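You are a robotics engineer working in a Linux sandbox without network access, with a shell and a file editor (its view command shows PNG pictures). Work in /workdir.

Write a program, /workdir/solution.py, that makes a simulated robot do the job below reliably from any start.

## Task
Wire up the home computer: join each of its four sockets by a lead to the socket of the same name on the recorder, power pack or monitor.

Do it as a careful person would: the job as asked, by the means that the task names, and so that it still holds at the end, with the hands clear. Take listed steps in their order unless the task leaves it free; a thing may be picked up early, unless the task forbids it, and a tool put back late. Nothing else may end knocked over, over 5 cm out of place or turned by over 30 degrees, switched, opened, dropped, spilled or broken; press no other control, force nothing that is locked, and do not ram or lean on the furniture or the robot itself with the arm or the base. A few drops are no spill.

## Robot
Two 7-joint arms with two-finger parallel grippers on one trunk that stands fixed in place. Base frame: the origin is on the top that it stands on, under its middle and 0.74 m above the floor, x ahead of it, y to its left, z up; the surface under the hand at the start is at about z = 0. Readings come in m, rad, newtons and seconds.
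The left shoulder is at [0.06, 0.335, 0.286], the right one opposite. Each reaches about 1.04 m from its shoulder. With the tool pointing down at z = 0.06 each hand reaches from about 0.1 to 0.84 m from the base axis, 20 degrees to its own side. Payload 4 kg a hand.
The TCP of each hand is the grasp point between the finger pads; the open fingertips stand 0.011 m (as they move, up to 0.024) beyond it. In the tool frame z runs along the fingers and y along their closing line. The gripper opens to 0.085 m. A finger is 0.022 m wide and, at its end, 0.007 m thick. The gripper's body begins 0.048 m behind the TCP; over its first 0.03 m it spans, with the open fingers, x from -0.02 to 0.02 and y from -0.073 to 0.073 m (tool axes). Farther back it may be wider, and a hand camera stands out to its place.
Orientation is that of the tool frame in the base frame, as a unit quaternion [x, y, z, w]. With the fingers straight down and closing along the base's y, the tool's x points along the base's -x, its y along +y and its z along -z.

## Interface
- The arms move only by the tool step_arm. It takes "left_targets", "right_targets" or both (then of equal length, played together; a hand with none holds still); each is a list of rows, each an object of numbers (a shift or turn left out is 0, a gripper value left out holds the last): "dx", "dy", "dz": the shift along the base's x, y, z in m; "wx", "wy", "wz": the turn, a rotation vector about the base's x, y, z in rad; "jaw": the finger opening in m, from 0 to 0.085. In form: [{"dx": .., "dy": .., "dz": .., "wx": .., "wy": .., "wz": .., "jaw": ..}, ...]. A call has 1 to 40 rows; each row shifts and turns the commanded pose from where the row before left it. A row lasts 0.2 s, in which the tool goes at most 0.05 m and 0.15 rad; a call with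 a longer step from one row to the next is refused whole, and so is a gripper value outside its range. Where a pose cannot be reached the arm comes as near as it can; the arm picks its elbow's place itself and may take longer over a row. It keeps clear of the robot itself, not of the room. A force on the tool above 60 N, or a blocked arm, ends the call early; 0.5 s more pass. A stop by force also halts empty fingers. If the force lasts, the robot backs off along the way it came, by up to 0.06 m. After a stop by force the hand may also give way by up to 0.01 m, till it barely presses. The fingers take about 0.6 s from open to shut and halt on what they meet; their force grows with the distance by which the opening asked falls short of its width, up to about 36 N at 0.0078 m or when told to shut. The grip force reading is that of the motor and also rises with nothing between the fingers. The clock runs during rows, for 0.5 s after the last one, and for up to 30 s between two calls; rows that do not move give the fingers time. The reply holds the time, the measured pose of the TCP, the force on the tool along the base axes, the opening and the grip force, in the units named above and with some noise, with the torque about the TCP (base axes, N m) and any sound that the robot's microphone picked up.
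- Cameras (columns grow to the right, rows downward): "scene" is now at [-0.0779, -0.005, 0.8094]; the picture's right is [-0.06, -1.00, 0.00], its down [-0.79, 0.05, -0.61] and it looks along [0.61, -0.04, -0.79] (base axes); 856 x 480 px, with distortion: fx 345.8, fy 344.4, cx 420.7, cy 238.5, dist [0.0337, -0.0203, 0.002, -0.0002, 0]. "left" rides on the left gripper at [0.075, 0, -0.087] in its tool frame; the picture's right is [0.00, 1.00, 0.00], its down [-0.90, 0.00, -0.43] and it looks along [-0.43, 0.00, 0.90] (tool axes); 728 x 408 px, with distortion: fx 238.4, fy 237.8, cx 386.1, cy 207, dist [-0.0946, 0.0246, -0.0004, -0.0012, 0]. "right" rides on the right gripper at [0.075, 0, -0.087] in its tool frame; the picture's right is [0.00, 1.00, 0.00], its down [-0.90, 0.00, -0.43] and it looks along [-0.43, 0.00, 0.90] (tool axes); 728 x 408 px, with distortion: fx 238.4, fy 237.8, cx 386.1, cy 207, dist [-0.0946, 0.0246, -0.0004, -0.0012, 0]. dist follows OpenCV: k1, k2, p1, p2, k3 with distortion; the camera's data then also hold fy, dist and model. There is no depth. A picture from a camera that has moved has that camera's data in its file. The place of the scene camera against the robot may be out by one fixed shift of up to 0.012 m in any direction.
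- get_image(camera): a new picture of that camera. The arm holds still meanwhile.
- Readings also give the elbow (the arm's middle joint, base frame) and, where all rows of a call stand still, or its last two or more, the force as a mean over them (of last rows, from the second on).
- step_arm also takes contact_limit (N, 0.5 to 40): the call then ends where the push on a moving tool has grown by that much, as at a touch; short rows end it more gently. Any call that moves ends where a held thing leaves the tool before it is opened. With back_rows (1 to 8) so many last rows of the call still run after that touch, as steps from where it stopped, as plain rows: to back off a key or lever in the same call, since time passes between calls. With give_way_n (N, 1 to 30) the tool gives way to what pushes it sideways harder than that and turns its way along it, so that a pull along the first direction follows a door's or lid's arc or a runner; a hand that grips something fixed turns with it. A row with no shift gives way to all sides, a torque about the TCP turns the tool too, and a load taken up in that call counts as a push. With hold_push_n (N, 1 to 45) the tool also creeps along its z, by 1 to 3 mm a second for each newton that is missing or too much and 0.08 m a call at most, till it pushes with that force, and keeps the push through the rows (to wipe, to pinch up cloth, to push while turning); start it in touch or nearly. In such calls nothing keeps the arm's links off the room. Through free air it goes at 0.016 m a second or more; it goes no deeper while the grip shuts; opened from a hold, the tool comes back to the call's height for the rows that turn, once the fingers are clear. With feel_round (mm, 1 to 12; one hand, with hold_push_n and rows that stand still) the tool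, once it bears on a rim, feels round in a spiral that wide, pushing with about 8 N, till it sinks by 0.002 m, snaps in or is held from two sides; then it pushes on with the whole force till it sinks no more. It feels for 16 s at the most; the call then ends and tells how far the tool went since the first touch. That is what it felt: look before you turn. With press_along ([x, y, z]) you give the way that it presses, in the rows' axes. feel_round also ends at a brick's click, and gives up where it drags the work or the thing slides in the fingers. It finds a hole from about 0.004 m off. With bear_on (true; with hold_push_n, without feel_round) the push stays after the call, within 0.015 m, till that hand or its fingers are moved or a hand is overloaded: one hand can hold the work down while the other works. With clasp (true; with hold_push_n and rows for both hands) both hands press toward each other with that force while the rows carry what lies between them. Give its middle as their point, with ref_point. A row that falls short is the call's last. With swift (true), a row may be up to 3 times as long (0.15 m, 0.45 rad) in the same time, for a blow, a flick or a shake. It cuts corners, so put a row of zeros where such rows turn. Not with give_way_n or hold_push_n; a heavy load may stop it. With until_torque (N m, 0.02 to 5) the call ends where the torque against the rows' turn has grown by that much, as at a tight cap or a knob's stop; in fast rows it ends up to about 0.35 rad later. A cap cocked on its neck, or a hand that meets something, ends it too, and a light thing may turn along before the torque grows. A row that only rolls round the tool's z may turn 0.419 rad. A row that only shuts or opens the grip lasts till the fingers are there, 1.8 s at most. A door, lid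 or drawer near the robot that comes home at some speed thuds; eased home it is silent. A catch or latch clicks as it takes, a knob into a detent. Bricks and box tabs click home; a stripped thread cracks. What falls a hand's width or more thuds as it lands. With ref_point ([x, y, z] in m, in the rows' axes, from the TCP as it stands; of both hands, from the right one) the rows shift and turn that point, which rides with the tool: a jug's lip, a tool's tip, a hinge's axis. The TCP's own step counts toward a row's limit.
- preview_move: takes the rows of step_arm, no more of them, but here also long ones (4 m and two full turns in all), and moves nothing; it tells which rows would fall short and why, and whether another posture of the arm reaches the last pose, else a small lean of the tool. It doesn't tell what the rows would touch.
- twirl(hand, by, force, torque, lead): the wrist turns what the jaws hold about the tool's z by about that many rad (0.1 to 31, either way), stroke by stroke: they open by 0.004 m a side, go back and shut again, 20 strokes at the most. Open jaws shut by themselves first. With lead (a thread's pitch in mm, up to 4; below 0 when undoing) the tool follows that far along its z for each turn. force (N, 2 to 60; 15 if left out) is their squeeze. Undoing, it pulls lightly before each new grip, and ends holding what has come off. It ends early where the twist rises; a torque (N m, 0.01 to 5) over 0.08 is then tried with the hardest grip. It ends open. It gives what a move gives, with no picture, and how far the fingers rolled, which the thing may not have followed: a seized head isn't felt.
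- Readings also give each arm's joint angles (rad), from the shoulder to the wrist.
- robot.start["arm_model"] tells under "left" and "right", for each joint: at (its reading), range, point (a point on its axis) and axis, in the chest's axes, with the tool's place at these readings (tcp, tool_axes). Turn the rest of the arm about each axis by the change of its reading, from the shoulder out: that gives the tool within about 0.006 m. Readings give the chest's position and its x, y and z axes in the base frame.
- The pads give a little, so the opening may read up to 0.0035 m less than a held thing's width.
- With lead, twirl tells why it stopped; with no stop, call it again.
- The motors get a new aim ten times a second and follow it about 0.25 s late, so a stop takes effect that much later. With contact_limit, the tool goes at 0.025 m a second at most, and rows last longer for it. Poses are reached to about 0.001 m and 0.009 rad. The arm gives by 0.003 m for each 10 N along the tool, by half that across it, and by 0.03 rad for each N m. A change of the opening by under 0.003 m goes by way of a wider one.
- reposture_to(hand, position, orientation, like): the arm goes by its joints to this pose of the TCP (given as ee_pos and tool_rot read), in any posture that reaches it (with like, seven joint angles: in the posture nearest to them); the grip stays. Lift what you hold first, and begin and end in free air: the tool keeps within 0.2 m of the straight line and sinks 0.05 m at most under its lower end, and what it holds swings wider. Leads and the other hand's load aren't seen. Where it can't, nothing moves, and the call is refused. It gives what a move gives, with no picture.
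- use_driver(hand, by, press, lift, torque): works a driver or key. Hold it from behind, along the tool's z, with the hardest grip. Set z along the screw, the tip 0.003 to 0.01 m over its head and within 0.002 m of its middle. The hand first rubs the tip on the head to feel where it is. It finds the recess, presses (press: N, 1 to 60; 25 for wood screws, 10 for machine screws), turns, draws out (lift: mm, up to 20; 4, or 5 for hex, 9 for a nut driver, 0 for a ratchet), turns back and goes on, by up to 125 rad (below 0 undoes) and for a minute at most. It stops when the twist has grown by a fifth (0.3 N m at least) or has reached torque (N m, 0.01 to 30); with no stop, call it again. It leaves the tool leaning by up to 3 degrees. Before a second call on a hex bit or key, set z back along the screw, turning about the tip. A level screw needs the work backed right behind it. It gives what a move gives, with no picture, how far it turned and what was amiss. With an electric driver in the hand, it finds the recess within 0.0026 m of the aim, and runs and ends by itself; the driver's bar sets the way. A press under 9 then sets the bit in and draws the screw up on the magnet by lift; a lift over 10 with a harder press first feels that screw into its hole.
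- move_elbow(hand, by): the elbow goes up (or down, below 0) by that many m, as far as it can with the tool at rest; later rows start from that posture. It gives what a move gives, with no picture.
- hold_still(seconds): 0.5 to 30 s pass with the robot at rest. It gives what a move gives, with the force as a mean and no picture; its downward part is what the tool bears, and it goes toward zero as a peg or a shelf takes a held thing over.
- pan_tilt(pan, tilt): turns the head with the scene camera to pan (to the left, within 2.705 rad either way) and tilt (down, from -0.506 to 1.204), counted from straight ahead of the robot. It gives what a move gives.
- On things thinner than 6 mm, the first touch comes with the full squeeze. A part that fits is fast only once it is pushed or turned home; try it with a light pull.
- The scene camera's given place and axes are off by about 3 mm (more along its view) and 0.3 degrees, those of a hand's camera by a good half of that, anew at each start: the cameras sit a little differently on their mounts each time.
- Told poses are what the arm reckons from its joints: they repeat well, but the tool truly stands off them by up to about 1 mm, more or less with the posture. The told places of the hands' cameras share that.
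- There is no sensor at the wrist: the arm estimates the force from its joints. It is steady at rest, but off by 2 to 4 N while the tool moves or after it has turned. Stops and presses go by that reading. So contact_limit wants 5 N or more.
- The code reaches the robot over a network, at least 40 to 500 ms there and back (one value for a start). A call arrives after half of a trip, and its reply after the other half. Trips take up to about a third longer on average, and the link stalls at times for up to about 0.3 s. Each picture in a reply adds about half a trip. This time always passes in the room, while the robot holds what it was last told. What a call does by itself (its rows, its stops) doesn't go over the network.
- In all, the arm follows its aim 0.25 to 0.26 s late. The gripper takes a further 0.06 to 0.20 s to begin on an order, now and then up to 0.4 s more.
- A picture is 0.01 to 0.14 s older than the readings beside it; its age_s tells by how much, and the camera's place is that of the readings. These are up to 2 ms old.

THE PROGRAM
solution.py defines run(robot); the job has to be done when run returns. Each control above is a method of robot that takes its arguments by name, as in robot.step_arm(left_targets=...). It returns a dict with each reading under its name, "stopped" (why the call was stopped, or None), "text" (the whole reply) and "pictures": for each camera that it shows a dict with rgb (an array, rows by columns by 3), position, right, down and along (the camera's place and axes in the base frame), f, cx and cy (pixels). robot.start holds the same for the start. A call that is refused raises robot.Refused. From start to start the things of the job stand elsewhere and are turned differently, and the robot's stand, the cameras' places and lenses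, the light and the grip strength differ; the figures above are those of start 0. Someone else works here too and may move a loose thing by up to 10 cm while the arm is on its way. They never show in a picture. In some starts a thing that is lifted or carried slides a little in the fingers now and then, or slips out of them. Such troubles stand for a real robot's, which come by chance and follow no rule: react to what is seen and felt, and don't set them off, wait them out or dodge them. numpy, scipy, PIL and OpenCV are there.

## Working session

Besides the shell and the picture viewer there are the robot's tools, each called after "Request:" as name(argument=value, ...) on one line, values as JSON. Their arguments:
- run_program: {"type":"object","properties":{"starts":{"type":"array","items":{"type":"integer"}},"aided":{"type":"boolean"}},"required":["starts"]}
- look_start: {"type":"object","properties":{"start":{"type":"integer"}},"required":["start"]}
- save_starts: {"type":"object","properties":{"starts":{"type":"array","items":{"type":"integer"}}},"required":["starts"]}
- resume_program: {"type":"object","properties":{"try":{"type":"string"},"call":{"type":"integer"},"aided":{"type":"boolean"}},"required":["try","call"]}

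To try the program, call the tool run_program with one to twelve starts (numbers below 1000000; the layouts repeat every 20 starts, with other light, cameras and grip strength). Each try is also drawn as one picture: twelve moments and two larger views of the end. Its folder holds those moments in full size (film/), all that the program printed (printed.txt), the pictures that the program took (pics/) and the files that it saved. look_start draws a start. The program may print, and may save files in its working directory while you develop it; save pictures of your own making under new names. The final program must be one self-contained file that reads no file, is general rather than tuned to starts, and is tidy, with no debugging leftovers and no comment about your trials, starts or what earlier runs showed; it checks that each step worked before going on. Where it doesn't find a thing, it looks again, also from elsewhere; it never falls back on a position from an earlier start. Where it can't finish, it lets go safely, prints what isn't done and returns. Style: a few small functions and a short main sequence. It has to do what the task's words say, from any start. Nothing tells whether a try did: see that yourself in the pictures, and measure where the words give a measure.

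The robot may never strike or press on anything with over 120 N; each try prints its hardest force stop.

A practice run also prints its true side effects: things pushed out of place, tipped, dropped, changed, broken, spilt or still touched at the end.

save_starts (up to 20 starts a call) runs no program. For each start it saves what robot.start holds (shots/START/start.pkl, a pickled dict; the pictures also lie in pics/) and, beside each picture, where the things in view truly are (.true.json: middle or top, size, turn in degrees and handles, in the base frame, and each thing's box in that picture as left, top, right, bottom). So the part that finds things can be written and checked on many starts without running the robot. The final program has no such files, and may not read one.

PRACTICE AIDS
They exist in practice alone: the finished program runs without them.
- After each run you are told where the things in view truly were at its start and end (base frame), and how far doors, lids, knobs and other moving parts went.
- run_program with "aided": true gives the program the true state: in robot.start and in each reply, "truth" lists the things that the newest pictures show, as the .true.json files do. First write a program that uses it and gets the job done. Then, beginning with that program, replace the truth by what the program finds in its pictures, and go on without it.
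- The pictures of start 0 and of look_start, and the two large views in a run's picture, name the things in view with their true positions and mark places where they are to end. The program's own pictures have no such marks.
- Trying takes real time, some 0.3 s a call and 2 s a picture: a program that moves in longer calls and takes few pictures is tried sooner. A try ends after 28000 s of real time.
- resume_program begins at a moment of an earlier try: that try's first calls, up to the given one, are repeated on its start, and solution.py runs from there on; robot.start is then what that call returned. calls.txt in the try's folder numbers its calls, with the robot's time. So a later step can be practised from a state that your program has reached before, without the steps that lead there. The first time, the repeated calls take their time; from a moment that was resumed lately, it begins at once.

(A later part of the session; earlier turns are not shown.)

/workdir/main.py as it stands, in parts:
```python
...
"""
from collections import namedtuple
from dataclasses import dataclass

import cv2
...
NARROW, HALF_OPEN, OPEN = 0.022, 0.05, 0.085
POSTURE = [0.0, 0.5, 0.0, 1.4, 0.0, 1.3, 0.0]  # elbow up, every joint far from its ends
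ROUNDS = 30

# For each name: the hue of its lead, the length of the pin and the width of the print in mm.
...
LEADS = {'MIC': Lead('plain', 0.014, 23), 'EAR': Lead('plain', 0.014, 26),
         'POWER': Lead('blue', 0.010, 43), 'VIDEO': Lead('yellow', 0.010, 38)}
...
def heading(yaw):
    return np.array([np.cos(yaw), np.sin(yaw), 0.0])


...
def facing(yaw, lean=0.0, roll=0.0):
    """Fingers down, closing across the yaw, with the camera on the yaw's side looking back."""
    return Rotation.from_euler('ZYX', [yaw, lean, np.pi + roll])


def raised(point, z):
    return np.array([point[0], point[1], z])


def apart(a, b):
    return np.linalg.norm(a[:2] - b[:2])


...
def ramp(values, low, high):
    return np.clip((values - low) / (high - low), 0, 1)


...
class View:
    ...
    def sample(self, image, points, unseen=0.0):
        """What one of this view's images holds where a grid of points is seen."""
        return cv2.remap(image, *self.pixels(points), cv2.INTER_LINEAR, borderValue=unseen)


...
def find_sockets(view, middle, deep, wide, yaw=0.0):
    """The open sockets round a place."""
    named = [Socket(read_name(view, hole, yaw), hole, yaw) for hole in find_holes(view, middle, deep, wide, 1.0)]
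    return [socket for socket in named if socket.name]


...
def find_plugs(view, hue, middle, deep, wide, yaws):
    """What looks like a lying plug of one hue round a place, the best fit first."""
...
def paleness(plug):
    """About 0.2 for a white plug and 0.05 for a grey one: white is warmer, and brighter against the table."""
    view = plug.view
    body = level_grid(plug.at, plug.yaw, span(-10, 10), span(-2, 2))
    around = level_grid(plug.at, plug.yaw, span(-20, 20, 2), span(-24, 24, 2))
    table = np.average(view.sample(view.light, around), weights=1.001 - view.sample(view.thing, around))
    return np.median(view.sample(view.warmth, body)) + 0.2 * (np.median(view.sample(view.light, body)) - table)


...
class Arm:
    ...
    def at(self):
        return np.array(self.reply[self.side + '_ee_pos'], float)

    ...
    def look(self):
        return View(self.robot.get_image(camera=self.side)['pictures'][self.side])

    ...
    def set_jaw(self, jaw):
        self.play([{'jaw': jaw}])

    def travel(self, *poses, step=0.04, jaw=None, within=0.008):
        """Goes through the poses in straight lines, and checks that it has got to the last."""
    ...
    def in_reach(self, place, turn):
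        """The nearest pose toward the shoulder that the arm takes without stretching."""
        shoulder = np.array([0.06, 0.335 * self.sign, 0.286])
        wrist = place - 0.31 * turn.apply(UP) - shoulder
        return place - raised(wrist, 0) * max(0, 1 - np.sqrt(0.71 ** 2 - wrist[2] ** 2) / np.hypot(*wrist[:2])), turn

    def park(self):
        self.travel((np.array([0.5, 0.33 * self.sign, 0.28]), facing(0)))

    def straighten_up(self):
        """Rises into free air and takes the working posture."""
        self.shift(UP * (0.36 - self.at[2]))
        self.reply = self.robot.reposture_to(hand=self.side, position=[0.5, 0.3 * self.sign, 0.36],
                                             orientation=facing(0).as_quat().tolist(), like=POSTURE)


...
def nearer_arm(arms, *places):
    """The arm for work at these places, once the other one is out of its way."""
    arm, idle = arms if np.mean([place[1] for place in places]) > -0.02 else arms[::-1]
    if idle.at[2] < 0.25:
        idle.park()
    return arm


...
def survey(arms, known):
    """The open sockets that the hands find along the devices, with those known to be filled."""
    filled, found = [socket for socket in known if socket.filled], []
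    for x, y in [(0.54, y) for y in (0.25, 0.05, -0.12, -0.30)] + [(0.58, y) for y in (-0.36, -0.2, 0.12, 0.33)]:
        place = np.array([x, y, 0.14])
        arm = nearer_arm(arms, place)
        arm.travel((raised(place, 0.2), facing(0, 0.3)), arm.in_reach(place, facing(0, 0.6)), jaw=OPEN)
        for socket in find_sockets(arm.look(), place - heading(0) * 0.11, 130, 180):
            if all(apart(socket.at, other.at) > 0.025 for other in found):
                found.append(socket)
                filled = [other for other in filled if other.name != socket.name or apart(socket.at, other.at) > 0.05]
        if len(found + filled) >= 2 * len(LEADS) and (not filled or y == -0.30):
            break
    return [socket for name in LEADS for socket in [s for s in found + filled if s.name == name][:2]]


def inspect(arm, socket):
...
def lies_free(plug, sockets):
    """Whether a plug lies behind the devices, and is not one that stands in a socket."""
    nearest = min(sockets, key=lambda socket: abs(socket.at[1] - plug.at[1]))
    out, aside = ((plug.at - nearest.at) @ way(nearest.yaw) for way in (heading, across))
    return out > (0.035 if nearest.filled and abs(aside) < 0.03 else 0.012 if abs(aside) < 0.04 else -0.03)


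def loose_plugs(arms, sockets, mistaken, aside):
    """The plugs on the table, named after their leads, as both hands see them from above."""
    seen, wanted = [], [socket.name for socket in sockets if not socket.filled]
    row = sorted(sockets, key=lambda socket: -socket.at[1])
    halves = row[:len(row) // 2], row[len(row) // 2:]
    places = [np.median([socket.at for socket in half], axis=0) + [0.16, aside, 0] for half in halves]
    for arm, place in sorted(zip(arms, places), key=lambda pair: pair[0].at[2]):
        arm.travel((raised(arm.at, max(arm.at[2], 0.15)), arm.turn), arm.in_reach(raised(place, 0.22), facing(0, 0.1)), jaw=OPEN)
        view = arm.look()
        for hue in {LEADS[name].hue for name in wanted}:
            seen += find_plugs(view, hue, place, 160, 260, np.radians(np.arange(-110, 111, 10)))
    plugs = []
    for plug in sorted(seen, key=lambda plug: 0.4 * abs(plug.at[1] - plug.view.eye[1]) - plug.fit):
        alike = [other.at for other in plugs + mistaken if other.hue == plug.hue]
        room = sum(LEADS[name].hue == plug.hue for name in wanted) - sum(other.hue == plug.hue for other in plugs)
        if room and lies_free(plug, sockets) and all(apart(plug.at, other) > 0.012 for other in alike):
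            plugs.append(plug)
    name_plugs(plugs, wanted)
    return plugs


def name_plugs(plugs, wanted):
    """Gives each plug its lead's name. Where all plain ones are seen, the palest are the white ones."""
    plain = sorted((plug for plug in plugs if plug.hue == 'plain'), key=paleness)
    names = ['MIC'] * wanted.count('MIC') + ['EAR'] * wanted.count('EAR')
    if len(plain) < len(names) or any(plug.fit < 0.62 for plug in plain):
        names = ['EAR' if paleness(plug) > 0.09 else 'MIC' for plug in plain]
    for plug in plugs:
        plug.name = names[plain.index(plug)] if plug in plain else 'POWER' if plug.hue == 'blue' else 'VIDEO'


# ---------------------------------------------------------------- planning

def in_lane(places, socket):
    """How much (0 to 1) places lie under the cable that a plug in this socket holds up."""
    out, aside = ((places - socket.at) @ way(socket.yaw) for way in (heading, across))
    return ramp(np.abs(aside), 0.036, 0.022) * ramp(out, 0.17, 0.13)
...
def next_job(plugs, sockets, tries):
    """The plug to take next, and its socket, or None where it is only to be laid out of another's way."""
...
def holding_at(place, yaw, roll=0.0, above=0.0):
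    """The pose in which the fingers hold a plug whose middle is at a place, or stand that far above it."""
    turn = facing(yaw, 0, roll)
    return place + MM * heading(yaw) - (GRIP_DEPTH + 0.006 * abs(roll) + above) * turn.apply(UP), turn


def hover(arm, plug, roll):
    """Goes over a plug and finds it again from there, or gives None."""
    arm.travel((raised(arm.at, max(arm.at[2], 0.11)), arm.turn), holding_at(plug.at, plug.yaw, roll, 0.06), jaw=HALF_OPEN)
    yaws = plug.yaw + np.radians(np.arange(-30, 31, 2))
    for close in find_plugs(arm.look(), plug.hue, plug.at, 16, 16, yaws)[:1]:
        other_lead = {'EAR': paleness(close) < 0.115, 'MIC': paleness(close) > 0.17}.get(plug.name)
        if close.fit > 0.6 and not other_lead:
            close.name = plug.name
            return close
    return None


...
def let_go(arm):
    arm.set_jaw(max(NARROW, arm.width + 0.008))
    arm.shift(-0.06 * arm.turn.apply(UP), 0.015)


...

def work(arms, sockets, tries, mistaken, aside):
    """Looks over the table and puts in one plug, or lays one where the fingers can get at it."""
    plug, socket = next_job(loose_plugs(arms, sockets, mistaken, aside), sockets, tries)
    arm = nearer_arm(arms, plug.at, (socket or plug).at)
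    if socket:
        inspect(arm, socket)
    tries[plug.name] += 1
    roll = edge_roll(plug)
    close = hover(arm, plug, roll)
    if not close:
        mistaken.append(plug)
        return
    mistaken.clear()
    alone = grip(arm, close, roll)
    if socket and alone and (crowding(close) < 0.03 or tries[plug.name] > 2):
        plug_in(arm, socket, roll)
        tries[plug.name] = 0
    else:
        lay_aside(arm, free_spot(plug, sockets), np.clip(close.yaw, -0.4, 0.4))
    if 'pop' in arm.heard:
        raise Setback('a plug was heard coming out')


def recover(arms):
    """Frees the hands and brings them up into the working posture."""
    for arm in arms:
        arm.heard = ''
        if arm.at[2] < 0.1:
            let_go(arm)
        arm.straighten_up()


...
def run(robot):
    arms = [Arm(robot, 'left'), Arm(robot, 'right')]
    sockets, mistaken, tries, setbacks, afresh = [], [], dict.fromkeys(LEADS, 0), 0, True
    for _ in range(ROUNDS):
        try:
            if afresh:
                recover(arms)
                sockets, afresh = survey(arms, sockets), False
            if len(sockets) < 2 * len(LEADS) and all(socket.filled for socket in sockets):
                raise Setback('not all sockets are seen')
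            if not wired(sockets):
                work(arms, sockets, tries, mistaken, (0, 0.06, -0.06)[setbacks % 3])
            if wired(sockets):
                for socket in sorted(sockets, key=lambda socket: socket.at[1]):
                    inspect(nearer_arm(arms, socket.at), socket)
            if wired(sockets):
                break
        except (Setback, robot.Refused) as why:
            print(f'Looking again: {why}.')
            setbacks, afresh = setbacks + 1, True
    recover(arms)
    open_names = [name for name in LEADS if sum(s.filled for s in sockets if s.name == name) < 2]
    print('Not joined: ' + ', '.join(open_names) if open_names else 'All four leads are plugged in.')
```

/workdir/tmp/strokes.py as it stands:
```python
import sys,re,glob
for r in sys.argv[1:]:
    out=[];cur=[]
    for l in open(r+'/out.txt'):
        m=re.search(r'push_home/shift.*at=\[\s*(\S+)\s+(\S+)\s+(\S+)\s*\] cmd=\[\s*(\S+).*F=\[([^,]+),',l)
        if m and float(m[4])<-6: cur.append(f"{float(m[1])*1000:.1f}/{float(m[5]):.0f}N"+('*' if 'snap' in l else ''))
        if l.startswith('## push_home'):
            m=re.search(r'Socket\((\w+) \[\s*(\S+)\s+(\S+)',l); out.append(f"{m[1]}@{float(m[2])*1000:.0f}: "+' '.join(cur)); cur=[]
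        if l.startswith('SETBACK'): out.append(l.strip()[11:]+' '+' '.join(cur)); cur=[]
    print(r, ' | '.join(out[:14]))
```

```bash
cd /workdir && cp main.py main_v1.py && python3 - <<'E'
s=open('main.py').read()
def rep(a,b):
    global s
    assert s.count(a)==1,(s.count(a),a)
    s=s.replace(a,b)
rep('''    """About 0.2 for a white plug and 0.05 for a grey one: white is warmer, and brighter against the table."""''',
    '''    """About 0.27 for a white plug and 0.08 for a grey one: white is warmer and brighter, or it glares."""''')
rep('''    return np.median(view.sample(view.warmth, body)) + 0.2 * (np.median(view.sample(view.light, body)) - table)''',
    '''    warmth, light = (np.median(view.sample(image, body)) for image in (view.warmth, view.light))
    return warmth + 0.3 * (light - table) + 0.15 * ramp(np.exp(light), 214, 254)''')
rep('''    filled, found = [socket for socket in known if socket.filled], []
    for x, y in [(0.54, y) for y in (0.25, 0.05, -0.12, -0.30)] + [(0.58, y) for y in (-0.36, -0.2, 0.12, 0.33)]:
        place = np.array([x, y, 0.14])
        arm = nearer_arm(arms, place)
        arm.travel((raised(place, 0.2), facing(0, 0.3)), arm.in_reach(place, facing(0, 0.6)), jaw=OPEN)
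        for socket in find_sockets(arm.look(), place - heading(0) * 0.11, 130, 180):
            if all(apart(socket.at, other.at) > 0.025 for other in found):
                found.append(socket)
                filled = [other for other in filled if other.name != socket.name or apart(socket.at, other.at) > 0.05]
        if len(found + filled) >= 2 * len(LEADS) and (not filled or y == -0.30):
            break
    return [socket for name in LEADS for socket in [s for s in found + filled if s.name == name][:2]]
''','''    filled, found = [socket for socket in known if socket.filled], []
    for x, sweep in SWEEPS:
        for y in sweep:
            place = np.array([x, y, 0.14])
            arm = nearer_arm(arms, place)
            arm.travel((raised(place, 0.2), facing(0, 0.3)), arm.in_reach(place, facing(0, 0.6)), jaw=OPEN)
            for socket in find_sockets(arm.look(), place - 0.11 * heading(0), 130, 180):
                if all(apart(socket.at, other.at) > 0.025 for other in found):
                    found.append(socket)
                    filled = [s for s in filled if s.name != socket.name or apart(s.at, socket.at) > 0.05]
        if len(found + filled) >= 2 * len(LEADS):
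            break
    return [socket for name in LEADS for socket in [s for s in found + filled if s.name == name][:2]]
''')
rep('''ROUNDS = 30
''','''SWEEPS = [(0.54, (0.25, 0.05, -0.12, -0.30)), (0.58, (-0.36, -0.20, 0.12, 0.33))]  # lookouts behind the devices
ROUNDS = 36
''')
rep('''def loose_plugs(arms, sockets, mistaken, aside):''','''def loose_plugs(arms, sockets, corrections, aside):''')
rep('''        arm.travel((raised(arm.at, max(arm.at[2], 0.15)), arm.turn), arm.in_reach(raised(place, 0.22), facing(0, 0.1)), jaw=OPEN)
''','''        arm.travel(arm.risen(0.15), arm.in_reach(raised(place, 0.22), facing(0, 0.1)), jaw=OPEN)
''')
rep('''        alike = [other.at for other in plugs + mistaken if other.hue == plug.hue]
        room = sum(LEADS[name].hue == plug.hue for name in wanted) - sum(other.hue == plug.hue for other in plugs)
        if room and lies_free(plug, sockets) and all(apart(plug.at, other) > 0.012 for other in alike):
            plugs.append(plug)
    name_plugs(plugs, wanted)
    return plugs


def name_plugs(plugs, wanted):
    """Gives each plug its lead's name. Where all plain ones are seen, the palest are the white ones."""
    plain = sorted((plug for plug in plugs if plug.hue == 'plain'), key=paleness)
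    names = ['MIC'] * wanted.count('MIC') + ['EAR'] * wanted.count('EAR')
    if len(plain) < len(names) or any(plug.fit < 0.62 for plug in plain):
        names = ['EAR' if paleness(plug) > 0.09 else 'MIC' for plug in plain]
    for plug in plugs:
        plug.name = names[plain.index(plug)] if plug in plain else 'POWER' if plug.hue == 'blue' else 'VIDEO'
''','''        room = sum(LEADS[name].hue == plug.hue for name in wanted) - sum(other.hue == plug.hue for other in plugs)
        settled = plugs + [close for close in corrections if not close.name]
        if room and lies_free(plug, sockets) and not any(same(plug, other) for other in settled):
            plugs.append(plug)
    name_plugs(plugs, wanted, corrections)
    return plugs


def same(plug, other):
    return plug.hue == other.hue and apart(plug.at, other.at) < 0.012


def name_plugs(plugs, wanted, corrections):
    """Gives each plug its lead's name. Where all plain ones are seen, the palest are the white ones."""
    plain = sorted((plug for plug in plugs if plug.hue == 'plain'), key=paleness)
    names = ['MIC'] * wanted.count('MIC') + ['EAR'] * wanted.count('EAR')
    if len(plain) < len(names) or any(plug.fit < 0.62 for plug in plain):
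        names = ['EAR' if paleness(plug) > 0.155 else 'MIC' for plug in plain]
    for plug in plugs:
        from_afar = names[plain.index(plug)] if plug in plain else 'POWER' if plug.hue == 'blue' else 'VIDEO'
        plug.name = next((close.name for close in corrections[::-1] if same(plug, close)), from_afar)
''')
rep('''    """Goes over a plug and finds it again from there, or gives None."""
    arm.travel((raised(arm.at, max(arm.at[2], 0.11)), arm.turn), holding_at(plug.at, plug.yaw, roll, 0.06), jaw=HALF_OPEN)
    yaws = plug.yaw + np.radians(np.arange(-30, 31, 2))
    for close in find_plugs(arm.look(), plug.hue, plug.at, 16, 16, yaws)[:1]:
        other_lead = {'EAR': paleness(close) < 0.115, 'MIC': paleness(close) > 0.17}.get(plug.name)
        if close.fit > 0.6 and not other_lead:
            close.name = plug.name
            return close
    return None
''','''    """Goes over a plug and gives it as it is seen from there: without a name, if there is none."""
    arm.travel(arm.risen(0.11), holding_at(plug.at, plug.yaw, roll, 0.06), jaw=HALF_OPEN)
    seen = find_plugs(arm.look(), plug.hue, plug.at, 16, 16, plug.yaw + np.radians(np.arange(-30, 31, 2)))
    if not seen or seen[0].fit < 0.6:
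        return replace(plug, name='')
    pale = paleness(seen[0])
    if plug.hue == 'plain' and not 0.165 < pale < 0.205:
        return replace(seen[0], name='EAR' if pale > 0.185 else 'MIC')
    return replace(seen[0], name=plug.name)
''')
rep('from dataclasses import dataclass','from dataclasses import dataclass, replace')
rep('''    def park(self):''','''    def risen(self, z):
        """The present pose, at this height at least."""
        return raised(self.at, max(self.at[2], z)), self.turn

    def park(self):''')
rep('''    arm.set_jaw(max(NARROW, arm.width + 0.008))''','''    arm.set_jaw(float(np.clip(arm.width + 0.008, NARROW, OPEN)))''')
rep('''def work(arms, sockets, tries, mistaken, aside):''','''def work(arms, sockets, tries, corrections, aside):''')
rep('''next_job(loose_plugs(arms, sockets, mistaken, aside), sockets, tries)''','''next_job(loose_plugs(arms, sockets, corrections, aside), sockets, tries)''')
rep('''    if not close:
        mistaken.append(plug)
        return
    mistaken.clear()
''','''    if close.name != plug.name:
        corrections.append(close)
        return
    corrections.clear()
''')
rep('''    for arm in arms:
        arm.heard = ''
        if arm.at[2] < 0.1:
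            let_go(arm)
        arm.straighten_up()
''','''    for arm in arms:
        arm.heard = ''
        if arm.at[2] < 0.1:
            let_go(arm)
        arm.straighten_up()
''')
rep('''    sockets, mistaken, tries, setbacks, afresh = [], [], dict.fromkeys(LEADS, 0), 0, True''','''    sockets, corrections, tries, setbacks, afresh = [], [], dict.fromkeys(LEADS, 0), 0, True''')
rep('''work(arms, sockets, tries, mistaken, (0''','''work(arms, sockets, tries, corrections, (0''')
rep('''            setbacks, afresh = setbacks + 1, True
    recover(arms)
''','''            corrections, setbacks, afresh = [], setbacks + 1, True
    with suppress(Setback, robot.Refused):
        recover(arms)
''')
rep('from collections import namedtuple\n','from collections import namedtuple\nfrom contextlib import suppress\n')
open('main.py','w').write(s)
E
cat main.py shim.py > solution.py; python3 -c "import solution"
```

```text
(no output)
```

Request:
run_program(starts=[4,0,2,3,5,8,9], aided=true)

```text
start 4: the program ran to its end; ended at 350 s after 291 calls; force stops 0; side effects: none; picture: runs/012_start4/film.png
truly, at the start (base frame, m): white lead middle [0.606, -0.271, 0.002]; white plug middle [0.487, -0.145, 0.006], turned 87.0 degrees; white plug middle [0.475, -0.385, 0.006], turned 87.0 degrees; grey lead middle [0.599, -0.274, 0.003]; grey plug middle [0.509, -0.207, 0.006], turned 89.0 degrees; grey plug middle [0.506, -0.337, 0.006], turned 89.0 degrees; blue lead middle [0.657, 0.107, 0.002]; blue plug middle [0.573, -0.028, 0.006], turned 97.0 degrees; blue plug middle [0.539, 0.218, 0.006], turned 98.0 degrees; yellow lead middle [0.66, 0.109, -0.002]; yellow plug middle [0.534, -0.085, 0.006], turned 90.0 degrees; yellow plug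 middle [0.523, 0.308, 0.006], turned 89.0 degrees; power pack middle [0.309, 0.152, 0.031], turned 90.0 degrees; test monitor middle [0.317, 0.319, 0.095], turned 91.0 degrees; power resistor middle [0.448, -0.515, 0.115], turned 98.0 degrees; home computer middle [0.3, -0.052, 0.032], turned 89.0 degrees
truly, at the end (base frame, m): white lead middle [0.547, -0.213, 0.012]; white plug middle [0.42, -0.097, 0.032], turned 90.0 degrees; white plug middle [0.424, -0.33, 0.032], turned 93.0 degrees; grey lead middle [0.513, -0.212, 0.019]; grey plug middle [0.419, -0.157, 0.032], turned 90.0 degrees; grey plug middle [0.422, -0.27, 0.032], turned 93.0 degrees; blue lead middle [0.541, 0.076, 0.014]; blue plug middle [0.424, -0.007, 0.032], turned 89.0 degrees; blue plug middle [0.434, 0.153, 0.032], turned 90.0 degrees; yellow lead middle [0.555, 0.134, 0.012]; yellow plug middle [0.423, 0.053, 0.032], turned 89.0 degrees; yellow plug middle [0.444, 0.323, 0.032], turned 91.0 degrees; power resistor middle [0.448, -0.515, 0.115], turned 98.0 degrees; test monitor middle [0.317, 0.319, 0.095], turned 91.0 degrees; fuse middle [0.45, -0.585, 0.113], turned -175.0 degrees; data recorder middle [0.298, -0.307, 0.033], turned 93.0 degrees
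All four leads are plugged in.

start 0: the program ran to its end; ended at 363 s after 291 calls; force stops 0; side effects: none; picture: runs/012_start0/film.png
truly, at the start (base frame, m): white lead middle [0.665, -0.246, -0.003]; white plug middle [0.556, -0.112, 0.006], turned 83.0 degrees; white plug middle [0.527, -0.348, 0.006], turned 83.0 degrees; grey lead middle [0.634, -0.221, 0.003]; grey plug middle [0.543, -0.156, 0.006], turned 90.0 degrees; grey plug middle [0.542, -0.286, 0.006], turned 90.0 degrees; blue lead middle [0.647, 0.074, 0.002]; blue plug middle [0.494, 0.01, 0.006], turned 65.0 degrees; blue plug middle [0.616, 0.224, 0.006], turned 66.0 degrees; yellow lead middle [0.658, 0.154, -0.001]; yellow plug middle [0.571, -0.069, 0.006], turned 111.0 degrees; yellow plug middle [0.474, 0.311, 0.006], turned 101.0 degrees; power pack middle [0.335, 0.156, 0.031], turned 89.0 degrees; test monitor middle [0.297, 0.314, 0.095], turned 90.0 degrees; home computer middle [0.312, -0.052, 0.032], turned 89.0 degrees; data recorder middle [0.295, -0.298, 0.033], turned 90.0 degrees
truly, at the end (base frame, m): white lead middle [0.546, -0.214, 0.012]; white plug middle [0.422, -0.096, 0.032], turned 91.0 degrees; white plug middle [0.42, -0.327, 0.032], turned 90.0 degrees; grey lead middle [0.513, -0.212, 0.019]; grey plug middle [0.423, -0.156, 0.032], turned 91.0 degrees; grey plug middle [0.419, -0.267, 0.032], turned 90.0 degrees; blue lead middle [0.553, 0.072, 0.013]; blue plug middle [0.423, -0.007, 0.032], turned 90.0 degrees; blue plug middle [0.461, 0.153, 0.032], turned 89.0 degrees; yellow lead middle [0.562, 0.173, 0.011]; yellow plug middle [0.422, 0.053, 0.031], turned 89.0 degrees; yellow plug middle [0.424, 0.315, 0.032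], turned 90.0 degrees; power resistor middle [0.448, -0.515, 0.115], turned 98.0 degrees; test monitor middle [0.297, 0.314, 0.095], turned 90.0 degrees; fuse middle [0.45, -0.585, 0.113], turned -175.0 degrees; data recorder middle [0.294, -0.297, 0.033], turned 90.0 degrees
All four leads are plugged in.

start 2: the program ran to its end; ended at 434 s after 291 calls; force stops 0; side effects: none; picture: runs/012_start2/film.png
truly, at the start (base frame, m): white lead middle [0.602, -0.26, 0.002]; white plug middle [0.493, -0.125, 0.006], turned 83.0 degrees; white plug middle [0.464, -0.363, 0.006], turned 83.0 degrees; grey lead middle [0.578, -0.247, 0.003]; grey plug middle [0.49, -0.177, 0.006], turned 86.0 degrees; grey plug middle [0.482, -0.306, 0.006], turned 86.0 degrees; blue lead middle [0.62, 0.211, 0.005]; blue plug middle [0.586, 0.052, 0.007], turned 120.0 degrees; blue plug middle [0.473, 0.272, 0.006], turned 116.0 degrees; yellow lead middle [0.613, 0.171, 0.002]; yellow plug middle [0.483, -0.029, 0.006], turned 91.0 degrees; yellow plug middle [0.479, 0.366, 0.006], turned 86.0 degrees; power pack middle [0.313, 0.166, 0.031], turned 93.0 degrees; test monitor middle [0.305, 0.335, 0.095], turned 87.0 degrees; power resistor middle [0.448, -0.515, 0.115], turned 98.0 degrees; data recorder middle [0.304, -0.299, 0.033], turned 94.0 degrees
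truly, at the end (base frame, m): white lead middle [0.548, -0.207, 0.012]; white plug middle [0.419, -0.094, 0.032], turned 90.0 degrees; white plug middle [0.426, -0.322, 0.032], turned 94.0 degrees; grey lead middle [0.513, -0.206, 0.018]; grey plug middle [0.42, -0.154, 0.032], turned 90.0 degrees; grey plug middle [0.421, -0.263, 0.032], turned 93.0 degrees; blue lead middle [0.54, 0.086, 0.015]; blue plug middle [0.421, -0.004, 0.032], turned 90.0 degrees; blue plug middle [0.439, 0.173, 0.032], turned 94.0 degrees; yellow lead middle [0.579, 0.178, 0.01]; yellow plug middle [0.422, 0.055, 0.032], turned 89.0 degrees; yellow plug middle [0.431, 0.327, 0.032], turned 86.0 degrees; power resistor middle [0.448, -0.515, 0.115], turned 98.0 degrees; test monitor middle [0.305, 0.335, 0.095], turned 87.0 degrees; fuse middle [0.45, -0.585, 0.113], turned -175.0 degrees; data recorder middle [0.298, -0.301, 0.033], turned 94.0 degrees
All four leads are plugged in.

start 3: the program ran to its end; ended at 351 s after 289 calls; force stops 0; side effects: none; picture: runs/012_start3/film.png
truly, at the start (base frame, m): white lead middle [0.665, -0.277, 0.002]; white plug middle [0.527, -0.172, 0.006], turned 97.0 degrees; white plug middle [0.555, -0.411, 0.006], turned 97.0 degrees; grey lead middle [0.635, -0.327, 0.003]; grey plug middle [0.592, -0.223, 0.006], turned 58.0 degrees; grey plug middle [0.523, -0.333, 0.006], turned 58.0 degrees; blue lead middle [0.665, 0.064, 0.002]; blue plug middle [0.54, -0.037, 0.006], turned 78.0 degrees; blue plug middle [0.592, 0.207, 0.006], turned 78.0 degrees; yellow lead middle [0.693, 0.08, 0.002]; yellow plug middle [0.581, -0.131, 0.006], turned 96.0 degrees; yellow plug middle [0.538, 0.262, 0.006], turned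 96.0 degrees; power pack middle [0.373, 0.109, 0.031], turned 93.0 degrees; data recorder middle [0.355, -0.351, 0.033], turned 98.0 degrees; test monitor middle [0.351, 0.294, 0.095], turned 86.0 degrees; home computer middle [0.345, -0.102, 0.032], turned 90.0 degrees
truly, at the end (base frame, m): white lead middle [0.601, -0.253, 0.012]; white plug middle [0.469, -0.147, 0.032], turned 91.0 degrees; white plug middle [0.48, -0.368, 0.032], turned 97.0 degrees; grey lead middle [0.563, -0.253, 0.018]; grey plug middle [0.469, -0.207, 0.032], turned 90.0 degrees; grey plug middle [0.472, -0.308, 0.032], turned 97.0 degrees; blue lead middle [0.595, 0.029, 0.014]; blue plug middle [0.471, -0.057, 0.032], turned 90.0 degrees; blue plug middle [0.5, 0.117, 0.032], turned 94.0 degrees; yellow lead middle [0.628, 0.127, 0.01]; yellow plug middle [0.471, 0.003, 0.032], turned 90.0 degrees; yellow plug middle [0.477, 0.285, 0.032], turned 87.0 degrees; test monitor middle [0.351, 0.294, 0.095], turned 86.0 degrees; power resistor middle [0.498, -0.565, 0.115], turned 98.0 degrees; data recorder middle [0.352, -0.354, 0.033], turned 97.0 degrees; power pack middle [0.373, 0.109, 0.031], turned 93.0 degrees
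All four leads are plugged in.

start 5: the program ran to its end; ended at 507 s after 332 calls; force stops 0; side effects: none; picture: runs/012_start5/film.png
truly, at the start (base frame, m): white lead middle [0.606, -0.282, -0.001]; white plug middle [0.487, -0.157, 0.006], turned 87.0 degrees; white plug middle [0.475, -0.395, 0.006], turned 87.0 degrees; grey lead middle [0.546, -0.308, 0.003]; grey plug middle [0.477, -0.219, 0.006], turned 73.0 degrees; grey plug middle [0.439, -0.343, 0.006], turned 73.0 degrees; blue lead middle [0.586, 0.119, 0.003]; blue plug middle [0.529, -0.03, 0.007], turned 109.0 degrees; blue plug middle [0.451, 0.207, 0.006], turned 109.0 degrees; yellow lead middle [0.557, 0.065, 0.003]; yellow plug middle [0.402, -0.117, 0.006], turned 83.0 degrees; yellow plug middle [0.449, 0.275, 0.006], turned 83.0 degrees; power resistor middle [0.398, -0.565, 0.115], turned 98.0 degrees; data recorder middle [0.26, -0.36, 0.033], turned 94.0 degrees; power pack middle [0.268, 0.119, 0.031], turned 85.0 degrees; test monitor middle [0.253, 0.286, 0.095], turned 88.0 degrees
truly, at the end (base frame, m): white lead middle [0.497, -0.268, 0.013]; white plug middle [0.371, -0.148, 0.032], turned 90.0 degrees; white plug middle [0.374, -0.387, 0.032], turned 92.0 degrees; grey lead middle [0.462, -0.266, 0.018]; grey plug middle [0.37, -0.208, 0.032], turned 91.0 degrees; grey plug middle [0.371, -0.327, 0.032], turned 92.0 degrees; blue lead middle [0.492, 0.035, 0.015]; blue plug middle [0.372, -0.058, 0.032], turned 90.0 degrees; blue plug middle [0.392, 0.109, 0.032], turned 85.0 degrees; yellow lead middle [0.501, 0.091, 0.012]; yellow plug middle [0.371, 0.002, 0.032], turned 91.0 degrees; yellow plug middle [0.38, 0.283, 0.032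], turned 88.0 degrees; power resistor middle [0.398, -0.565, 0.115], turned 98.0 degrees; test monitor middle [0.253, 0.286, 0.095], turned 88.0 degrees; data recorder middle [0.247, -0.362, 0.033], turned 92.0 degrees; fuse middle [0.4, -0.635, 0.113], turned -175.0 degrees
Looking again: the plug has not gone home in the EAR socket.
All four leads are plugged in.

start 8: the program ran to its end; ended at 1296 s after 891 calls; force stops 0; side effects: none; picture: runs/012_start8/film.png
truly, at the start (base frame, m): white lead middle [0.666, -0.255, 0.004]; white plug middle [0.524, -0.157, 0.006], turned 99.0 degrees; white plug middle [0.561, -0.393, 0.006], turned 99.0 degrees; grey lead middle [0.681, -0.221, 0.003]; grey plug middle [0.568, -0.217, 0.006], turned 124.0 degrees; grey plug middle [0.639, -0.325, 0.006], turned 123.0 degrees; blue lead middle [0.729, 0.042, -0.004]; blue plug middle [0.605, -0.075, 0.006], turned 88.0 degrees; blue plug middle [0.656, 0.175, 0.006], turned 85.0 degrees; yellow lead middle [0.679, 0.115, 0.002]; yellow plug middle [0.59, -0.109, 0.006], turned 105.0 degrees; yellow plug middle [0.518, 0.28, 0.006], turned 102.0 degrees; power resistor middle [0.498, -0.565, 0.115], turned 98.0 degrees; data recorder middle [0.358, -0.349, 0.033], turned 91.0 degrees; power pack middle [0.345, 0.115, 0.031], turned 90.0 degrees; fuse middle [0.5, -0.635, 0.113], turned -175.0 degrees
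truly, at the end (base frame, m): white lead middle [0.608, -0.241, 0.012]; white plug middle [0.469, -0.147, 0.032], turned 90.0 degrees; white plug middle [0.487, -0.345, 0.032], turned 99.0 degrees; grey lead middle [0.566, -0.239, 0.017]; grey plug middle [0.469, -0.207, 0.032], turned 90.0 degrees; grey plug middle [0.478, -0.286, 0.032], turned 98.0 degrees; blue lead middle [0.584, 0.033, 0.016]; blue plug middle [0.471, -0.057, 0.032], turned 90.0 degrees; blue plug middle [0.471, 0.115, 0.032], turned 91.0 degrees; yellow lead middle [0.603, 0.123, 0.011]; yellow plug middle [0.471, 0.003, 0.032], turned 90.0 degrees; yellow plug middle [0.477, 0.285, 0.032], turned 87.0 degrees; test monitor middle [0.35, 0.292, 0.095], turned 87.0 degrees; power resistor middle [0.498, -0.565, 0.115], turned 98.0 degrees; data recorder middle [0.358, -0.335, 0.033], turned 98.0 degrees; fume fan plug middle [0.292, -0.582, 0.143], turned 90.0 degrees
Looking again: the EAR socket is not where it was.
Looking again: not all sockets are seen.
Looking again: not all sockets are seen.
Looking again: not all sockets are seen.
Looking again: not all sockets are seen.
Looking again: not all sockets are seen.
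Looking again: not all sockets are seen.
Looking again: not all sockets are seen.
Looking again: not all sockets are seen.
Looking again: not all sockets are seen.
Looking again: not all sockets are seen.
Looking again: not all sockets are seen.
Looking again: not all sockets are seen.
Looking again: not all sockets are seen.
Looking again: the EAR socket is not where it was.
Looking again: not all sockets are seen.
Looking again: not all sockets are seen.
Looking again: not all sockets are seen.
Looking again: not all sockets are seen.
Looking again: not all sockets are seen.
Looking again: not all sockets are seen.
Looking again: not all sockets are seen.
Looking again: not all sockets are seen.
Looking again: not all sockets are seen.
Looking again: not all sockets are seen.
Looking again: not all sockets are seen.
Looking again: not all sockets are seen.
Not joined: EAR

start 9: the program ran to its end; ended at 393 s after 296 calls; force stops 0; side effects: none; picture: runs/012_start9/film.png
truly, at the start (base frame, m): white lead middle [0.611, -0.258, 0.002]; white plug middle [0.506, -0.121, 0.006], turned 81.0 degrees; white plug middle [0.469, -0.358, 0.006], turned 81.0 degrees; grey lead middle [0.604, -0.235, 0.003]; grey plug middle [0.504, -0.183, 0.006], turned 98.0 degrees; grey plug middle [0.522, -0.312, 0.006], turned 98.0 degrees; blue lead middle [0.614, 0.136, 0.002]; blue plug middle [0.488, 0.036, 0.006], turned 78.0 degrees; blue plug middle [0.542, 0.28, 0.006], turned 78.0 degrees; yellow lead middle [0.638, 0.153, 0.002]; yellow plug middle [0.497, -0.039, 0.006], turned 88.0 degrees; yellow plug middle [0.511, 0.356, 0.006], turned 88.0 degrees; power pack middle [0.295, 0.165, 0.031], turned 90.0 degrees; test monitor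 middle [0.297, 0.324, 0.095], turned 89.0 degrees; power resistor middle [0.448, -0.515, 0.115], turned 98.0 degrees; data recorder middle [0.295, -0.297, 0.033], turned 90.0 degrees
truly, at the end (base frame, m): white lead middle [0.546, -0.221, 0.012]; white plug middle [0.422, -0.103, 0.032], turned 88.0 degrees; white plug middle [0.419, -0.328, 0.032], turned 90.0 degrees; grey lead middle [0.512, -0.216, 0.018]; grey plug middle [0.42, -0.162, 0.032], turned 89.0 degrees; grey plug middle [0.419, -0.268, 0.032], turned 90.0 degrees; blue lead middle [0.534, 0.076, 0.014]; blue plug middle [0.428, -0.013, 0.032], turned 88.0 degrees; blue plug middle [0.421, 0.165, 0.032], turned 90.0 degrees; yellow lead middle [0.577, 0.166, 0.01]; yellow plug middle [0.429, 0.047, 0.032], turned 87.0 degrees; yellow plug middle [0.424, 0.322, 0.032], turned 89.0 degrees; power resistor middle [0.448, -0.515, 0.115], turned 98.0 degrees; test monitor middle [0.297, 0.324, 0.095], turned 89.0 degrees; fuse middle [0.45, -0.585, 0.113], turned -175.0 degrees; data recorder middle [0.294, -0.298, 0.033], turned 90.0 degrees
All four leads are plugged in.
```

```bash
cd /workdir && python3 tmp/strokes.py runs/012* | cut -c1-420; grep -E "^## (next_job|grip F|free_spot|inspect|survey)|SETB" runs/012_start8/out.txt | head -50 | cut -c1-220
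```

```text
runs/012_start0 EAR@407: 423.8/13N | MIC@406: 420.2/18N* | POWER@442: 458.4/12N* | MIC@422: 435.6/12N* | POWER@418: 432.2/14N* | VIDEO@417: 429.3/10N 420.1/11N* | EAR@411: 429.7/15N 424.4/16N* | VIDEO@404: 421.6/14N*
runs/012_start2 MIC@414: 430.0/8N 424.7/13N* | EAR@413: 429.4/10N | EAR@420: 432.4/11N* | MIC@417: 430.2/10N* | POWER@424: 438.6/3N* | VIDEO@417: 429.4/1N* | POWER@412: 425.2/1N 420.7/8N* | VIDEO@416: 431.0/3N*
runs/012_start3 POWER@483: 500.2/10N* | MIC@460: 473.2/12N* | EAR@466: 479.3/14N* | MIC@455: 467.8/18N* | POWER@454: 469.1/16N* | VIDEO@453: 468.1/18N* | EAR@453: 468.8/16N* | VIDEO@461: 476.4/12N*
runs/012_start4 MIC@414: 426.5/11N | EAR@414: 428.4/13N* | POWER@419: 433.8/11N* | POWER@411: 427.9/11N* | VIDEO@427: 441.6/10N* | VIDEO@410: 423.7/10N* | EAR@411: 423.6/14N* | MIC@408: 422.7/19N*
runs/012_start5 push_home the plug has not gone home in the EAR socket 387.4/6N | MIC@362: 378.7/4N 373.8/9N* | POWER@378: 392.5/8N* | VIDEO@363: 378.1/10N* | MIC@360: 373.0/8N* | POWER@356: 371.7/11N* | EAR@360: 376.1/6N* | EAR@357: 372.9/8N | VIDEO@356: 371.4/11N*
runs/012_start8 EAR@465: 481.7/9N 471.3/8N* | POWER@455: 469.2/10N* | MIC@452: 470.3/10N 466.5/20N* | EAR@450: 466.4/16N* | POWER@451: 466.5/13N* | MIC@463: 476.6/8N* | VIDEO@459: 475.6/11N* | VIDEO@450: 467.0/14N* | inspect the EAR socket is not where it was  | inspect the EAR socket is not where it was 
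runs/012_start9 MIC@407: 421.0/8N* | EAR@406: 422.2/10N* | POWER@404: 420.4/7N* | MIC@411: 428.2/5N 423.5/8N* | EAR@410: 425.1/9N* | VIDEO@406: 423.2/10N* | POWER@412: 427.1/8N* | VIDEO@413: 427.4/9N*
## survey [Socket(MIC [ 0.45  -0.207] 0.0 open), Socket(MIC [ 0.463 -0.316] 0.0 open), Socket(EAR [ 0.45  -0.147] 0.0 open), Socket(EAR [ 0.464 -0.376] 0.0 open), Socket(POWER [0.456 0.116] 0.0 open), Socket(POWER [ 0.45
## next_job [Plug(EAR [ 0.5575 -0.3925] yaw=10 fit=0.89 crowd=0.000 pale=0.267), Socket(EAR [ 0.464 -0.376] 0.0 open)]
## inspect Socket(EAR [ 0.465 -0.376] 1.0 open)
## inspect Socket(EAR [ 0.465 -0.376] 1.0 F)
## next_job [Plug(POWER [0.653  0.1775] yaw=-10 fit=0.81 crowd=0.006), Socket(POWER [0.456 0.116] 0.0 open)]
## inspect Socket(POWER [0.455 0.116] 1.0 open)
## inspect Socket(POWER [0.455 0.116] 1.0 F)
## next_job [Plug(MIC [ 0.5645 -0.2155] yaw=30 fit=0.74 crowd=0.000 pale=0.107), Socket(MIC [ 0.45  -0.207] 0.0 open)]
## inspect Socket(MIC [ 0.452 -0.206] 0.0 open)
## inspect Socket(MIC [ 0.452 -0.206] 0.0 F)
## next_job [Plug(EAR [ 0.5185 -0.156 ] yaw=10 fit=0.86 crowd=0.000 pale=0.408), Socket(EAR [ 0.45  -0.147] 0.0 open)]
## inspect Socket(EAR [ 0.45  -0.147] 0.0 open)
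## inspect Socket(EAR [ 0.45  -0.147] 0.0 F)
## next_job [Plug(POWER [ 0.6065 -0.0755] yaw=0 fit=0.87 crowd=0.002), Socket(POWER [ 0.456 -0.057] 0.0 open)]
## inspect Socket(POWER [ 0.451 -0.057] 0.0 open)
## inspect Socket(POWER [ 0.451 -0.057] 0.0 F)
## next_job [Plug(MIC [ 0.6305 -0.332 ] yaw=60 fit=0.81 crowd=0.080 pale=0.125), Socket(MIC [ 0.463 -0.316] 0.0 open)]
## inspect Socket(MIC [ 0.454 -0.316] 0.5 open)
## free_spot [ 0.6305 -0.31    0.006 ]
## next_job [Plug(MIC [ 0.626 -0.312] yaw=50 fit=0.76 crowd=0.001 pale=0.123), Socket(MIC [ 0.454 -0.316] 0.5 open)]
## inspect Socket(MIC [ 0.463 -0.287] 8.0 open)
## inspect Socket(MIC [ 0.463 -0.287] 8.0 F)
## next_job [Plug(VIDEO [0.514  0.2815] yaw=10 fit=0.76 crowd=0.112), Socket(VIDEO [0.459 0.288] 0.0 open)]
## inspect Socket(VIDEO [0.459 0.287] -3.0 open)
## inspect Socket(VIDEO [0.459 0.287] -3.0 F)
## next_job [Plug(VIDEO [ 0.5545 -0.1285] yaw=10 fit=0.77 crowd=0.104), Socket(VIDEO [0.455 0.003] 0.0 open)]
## inspect Socket(VIDEO [0.45  0.004] 0.0 open)
## free_spot [ 0.5605 -0.1105  0.006 ]
## next_job [Plug(VIDEO [ 0.564 -0.107] yaw=10 fit=0.77 crowd=0.023), Socket(VIDEO [0.45  0.004] 0.0 open)]
## inspect Socket(VIDEO [0.45  0.004] 0.0 open)
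## inspect Socket(VIDEO [0.45  0.004] 0.0 F)
SETBACK in inspect the EAR socket is not where it was
## survey [Socket(MIC [ 0.452 -0.206] 0.0 F), Socket(MIC [ 0.463 -0.287] 8.0 F), Socket(EAR [ 0.45  -0.147] 0.0 F), Socket(POWER [0.455 0.116] 1.0 F), Socket(POWER [ 0.451 -0.057] 0.0 F), Socket(VIDEO [0.459 0.287] -3.0 
## survey [Socket(MIC [ 0.452 -0.206] 0.0 F), Socket(MIC [ 0.463 -0.287] 8.0 F), Socket(EAR [ 0.45  -0.147] 0.0 F), Socket(POWER [0.455 0.116] 1.0 F), Socket(POWER [ 0.451 -0.057] 0.0 F), Socket(VIDEO [0.459 0.287] -3.0 
## survey [Socket(MIC [ 0.452 -0.206] 0.0 F), Socket(MIC [ 0.463 -0.287] 8.0 F), Socket(EAR [ 0.45  -0.147] 0.0 F), Socket(POWER [0.455 0.116] 1.0 F), Socket(POWER [ 0.451 -0.057] 0.0 F), Socket(VIDEO [0.459 0.287] -3.0 
## survey [Socket(MIC [ 0.452 -0.206] 0.0 F), Socket(MIC [ 0.463 -0.287] 8.0 F), Socket(EAR [ 0.45  -0.147] 0.0 F), Socket(POWER [0.455 0.116] 1.0 F), Socket(POWER [ 0.451 -0.057] 0.0 F), Socket(VIDEO [0.459 0.287] -3.0 
## survey [Socket(MIC [ 0.452 -0.206] 0.0 F), Socket(MIC [ 0.463 -0.287] 8.0 F), Socket(EAR [ 0.45  -0.147] 0.0 F), Socket(POWER [0.455 0.116] 1.0 F), Socket(POWER [ 0.451 -0.057] 0.0 F), Socket(VIDEO [0.459 0.287] -3.0 
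## survey [Socket(MIC [ 0.452 -0.206] 0.0 F), Socket(MIC [ 0.463 -0.287] 8.0 F), Socket(EAR [ 0.45  -0.147] 0.0 F), Socket(POWER [0.455 0.116] 1.0 F), Socket(POWER [ 0.451 -0.057] 0.0 F), Socket(VIDEO [0.459 0.287] -3.0 
## survey [Socket(MIC [ 0.452 -0.206] 0.0 F), Socket(MIC [ 0.463 -0.287] 8.0 F), Socket(EAR [ 0.45  -0.147] 0.0 F), Socket(POWER [0.455 0.116] 1.0 F), Socket(POWER [ 0.451 -0.057] 0.0 F), Socket(VIDEO [0.459 0.287] -3.0 
## survey [Socket(MIC [ 0.452 -0.206] 0.0 F), Socket(MIC [ 0.463 -0.287] 8.0 F), Socket(EAR [ 0.45  -0.147] 0.0 F), Socket(POWER [0.455 0.116] 1.0 F), Socket(POWER [ 0.451 -0.057] 0.0 F), Socket(VIDEO [0.459 0.287] -3.0 
## survey [Socket(MIC [ 0.452 -0.206] 0.0 F), Socket(MIC [ 0.463 -0.287] 8.0 F), Socket(EAR [ 0.45  -0.147] 0.0 F), Socket(POWER [0.455 0.116] 1.0 F), Socket(POWER [ 0.451 -0.057] 0.0 F), Socket(VIDEO [0.459 0.287] -3.0 
## survey [Socket(MIC [ 0.452 -0.206] 0.0 F), Socket(MIC [ 0.463 -0.287] 8.0 F), Socket(EAR [ 0.45  -0.147] 0.0 F), Socket(POWER [0.455 0.116] 1.0 F), Socket(POWER [ 0.451 -0.057] 0.0 F), Socket(VIDEO [0.459 0.287] -3.0 
## survey [Socket(MIC [ 0.452 -0.206] 0.0 F), Socket(MIC [ 0.463 -0.287] 8.0 F), Socket(EAR [ 0.45  -0.147] 0.0 F), Socket(POWER [0.455 0.116] 1.0 F), Socket(POWER [ 0.451 -0.057] 0.0 F), Socket(VIDEO [0.459 0.287] -3.0 
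## survey [Socket(MIC [ 0.452 -0.206] 0.0 F), Socket(MIC [ 0.463 -0.287] 8.0 F), Socket(EAR [ 0.45  -0.147] 0.0 F), Socket(POWER [0.455 0.116] 1.0 F), Socket(POWER [ 0.451 -0.057] 0.0 F), Socket(VIDEO [0.459 0.287] -3.0 
## survey [Socket(MIC [ 0.452 -0.206] 0.0 F), Socket(MIC [ 0.463 -0.287] 8.0 F), Socket(EAR [ 0.45  -0.147] 0.0 F), Socket(POWER [0.455 0.116] 1.0 F), Socket(POWER [ 0.451 -0.057] 0.0 F), Socket(VIDEO [0.459 0.287] -3.0 
## survey [Socket(MIC [ 0.452 -0.206] 0.0 F), Socket(MIC [ 0.463 -0.287] 8.0 F), Socket(EAR [ 0.357 -0.33 ] 0.0 open), Socket(EAR [ 0.45  -0.147] 0.0 F), Socket(POWER [0.455 0.116] 1.0 F), Socket(POWER [ 0.451 -0.057] 0.
## next_job [Plug(EAR [ 0.477  -0.3465] yaw=10 fit=0.55 crowd=0.067 pale=0.511), Socket(EAR [ 0.357 -0.33 ] 0.0 open)]
SETBACK in inspect the EAR socket is not where it was
## survey [Socket(MIC [ 0.452 -0.206] 0.0 F), Socket(MIC [ 0.463 -0.287] 8.0 F), Socket(EAR [ 0.45  -0.147] 0.0 F), Socket(POWER [0.455 0.116] 1.0 F), Socket(POWER [ 0.451 -0.057] 0.0 F), Socket(VIDEO [0.459 0.287] -3.0 
## survey [Socket(MIC [ 0.452 -0.206] 0.0 F), Socket(MIC [ 0.463 -0.287] 8.0 F), Socket(EAR [ 0.45  -0.147] 0.0 F), Socket(POWER [0.455 0.116] 1.0 F), Socket(POWER [ 0.451 -0.057] 0.0 F), Socket(VIDEO [0.459 0.287] -3.0 
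```

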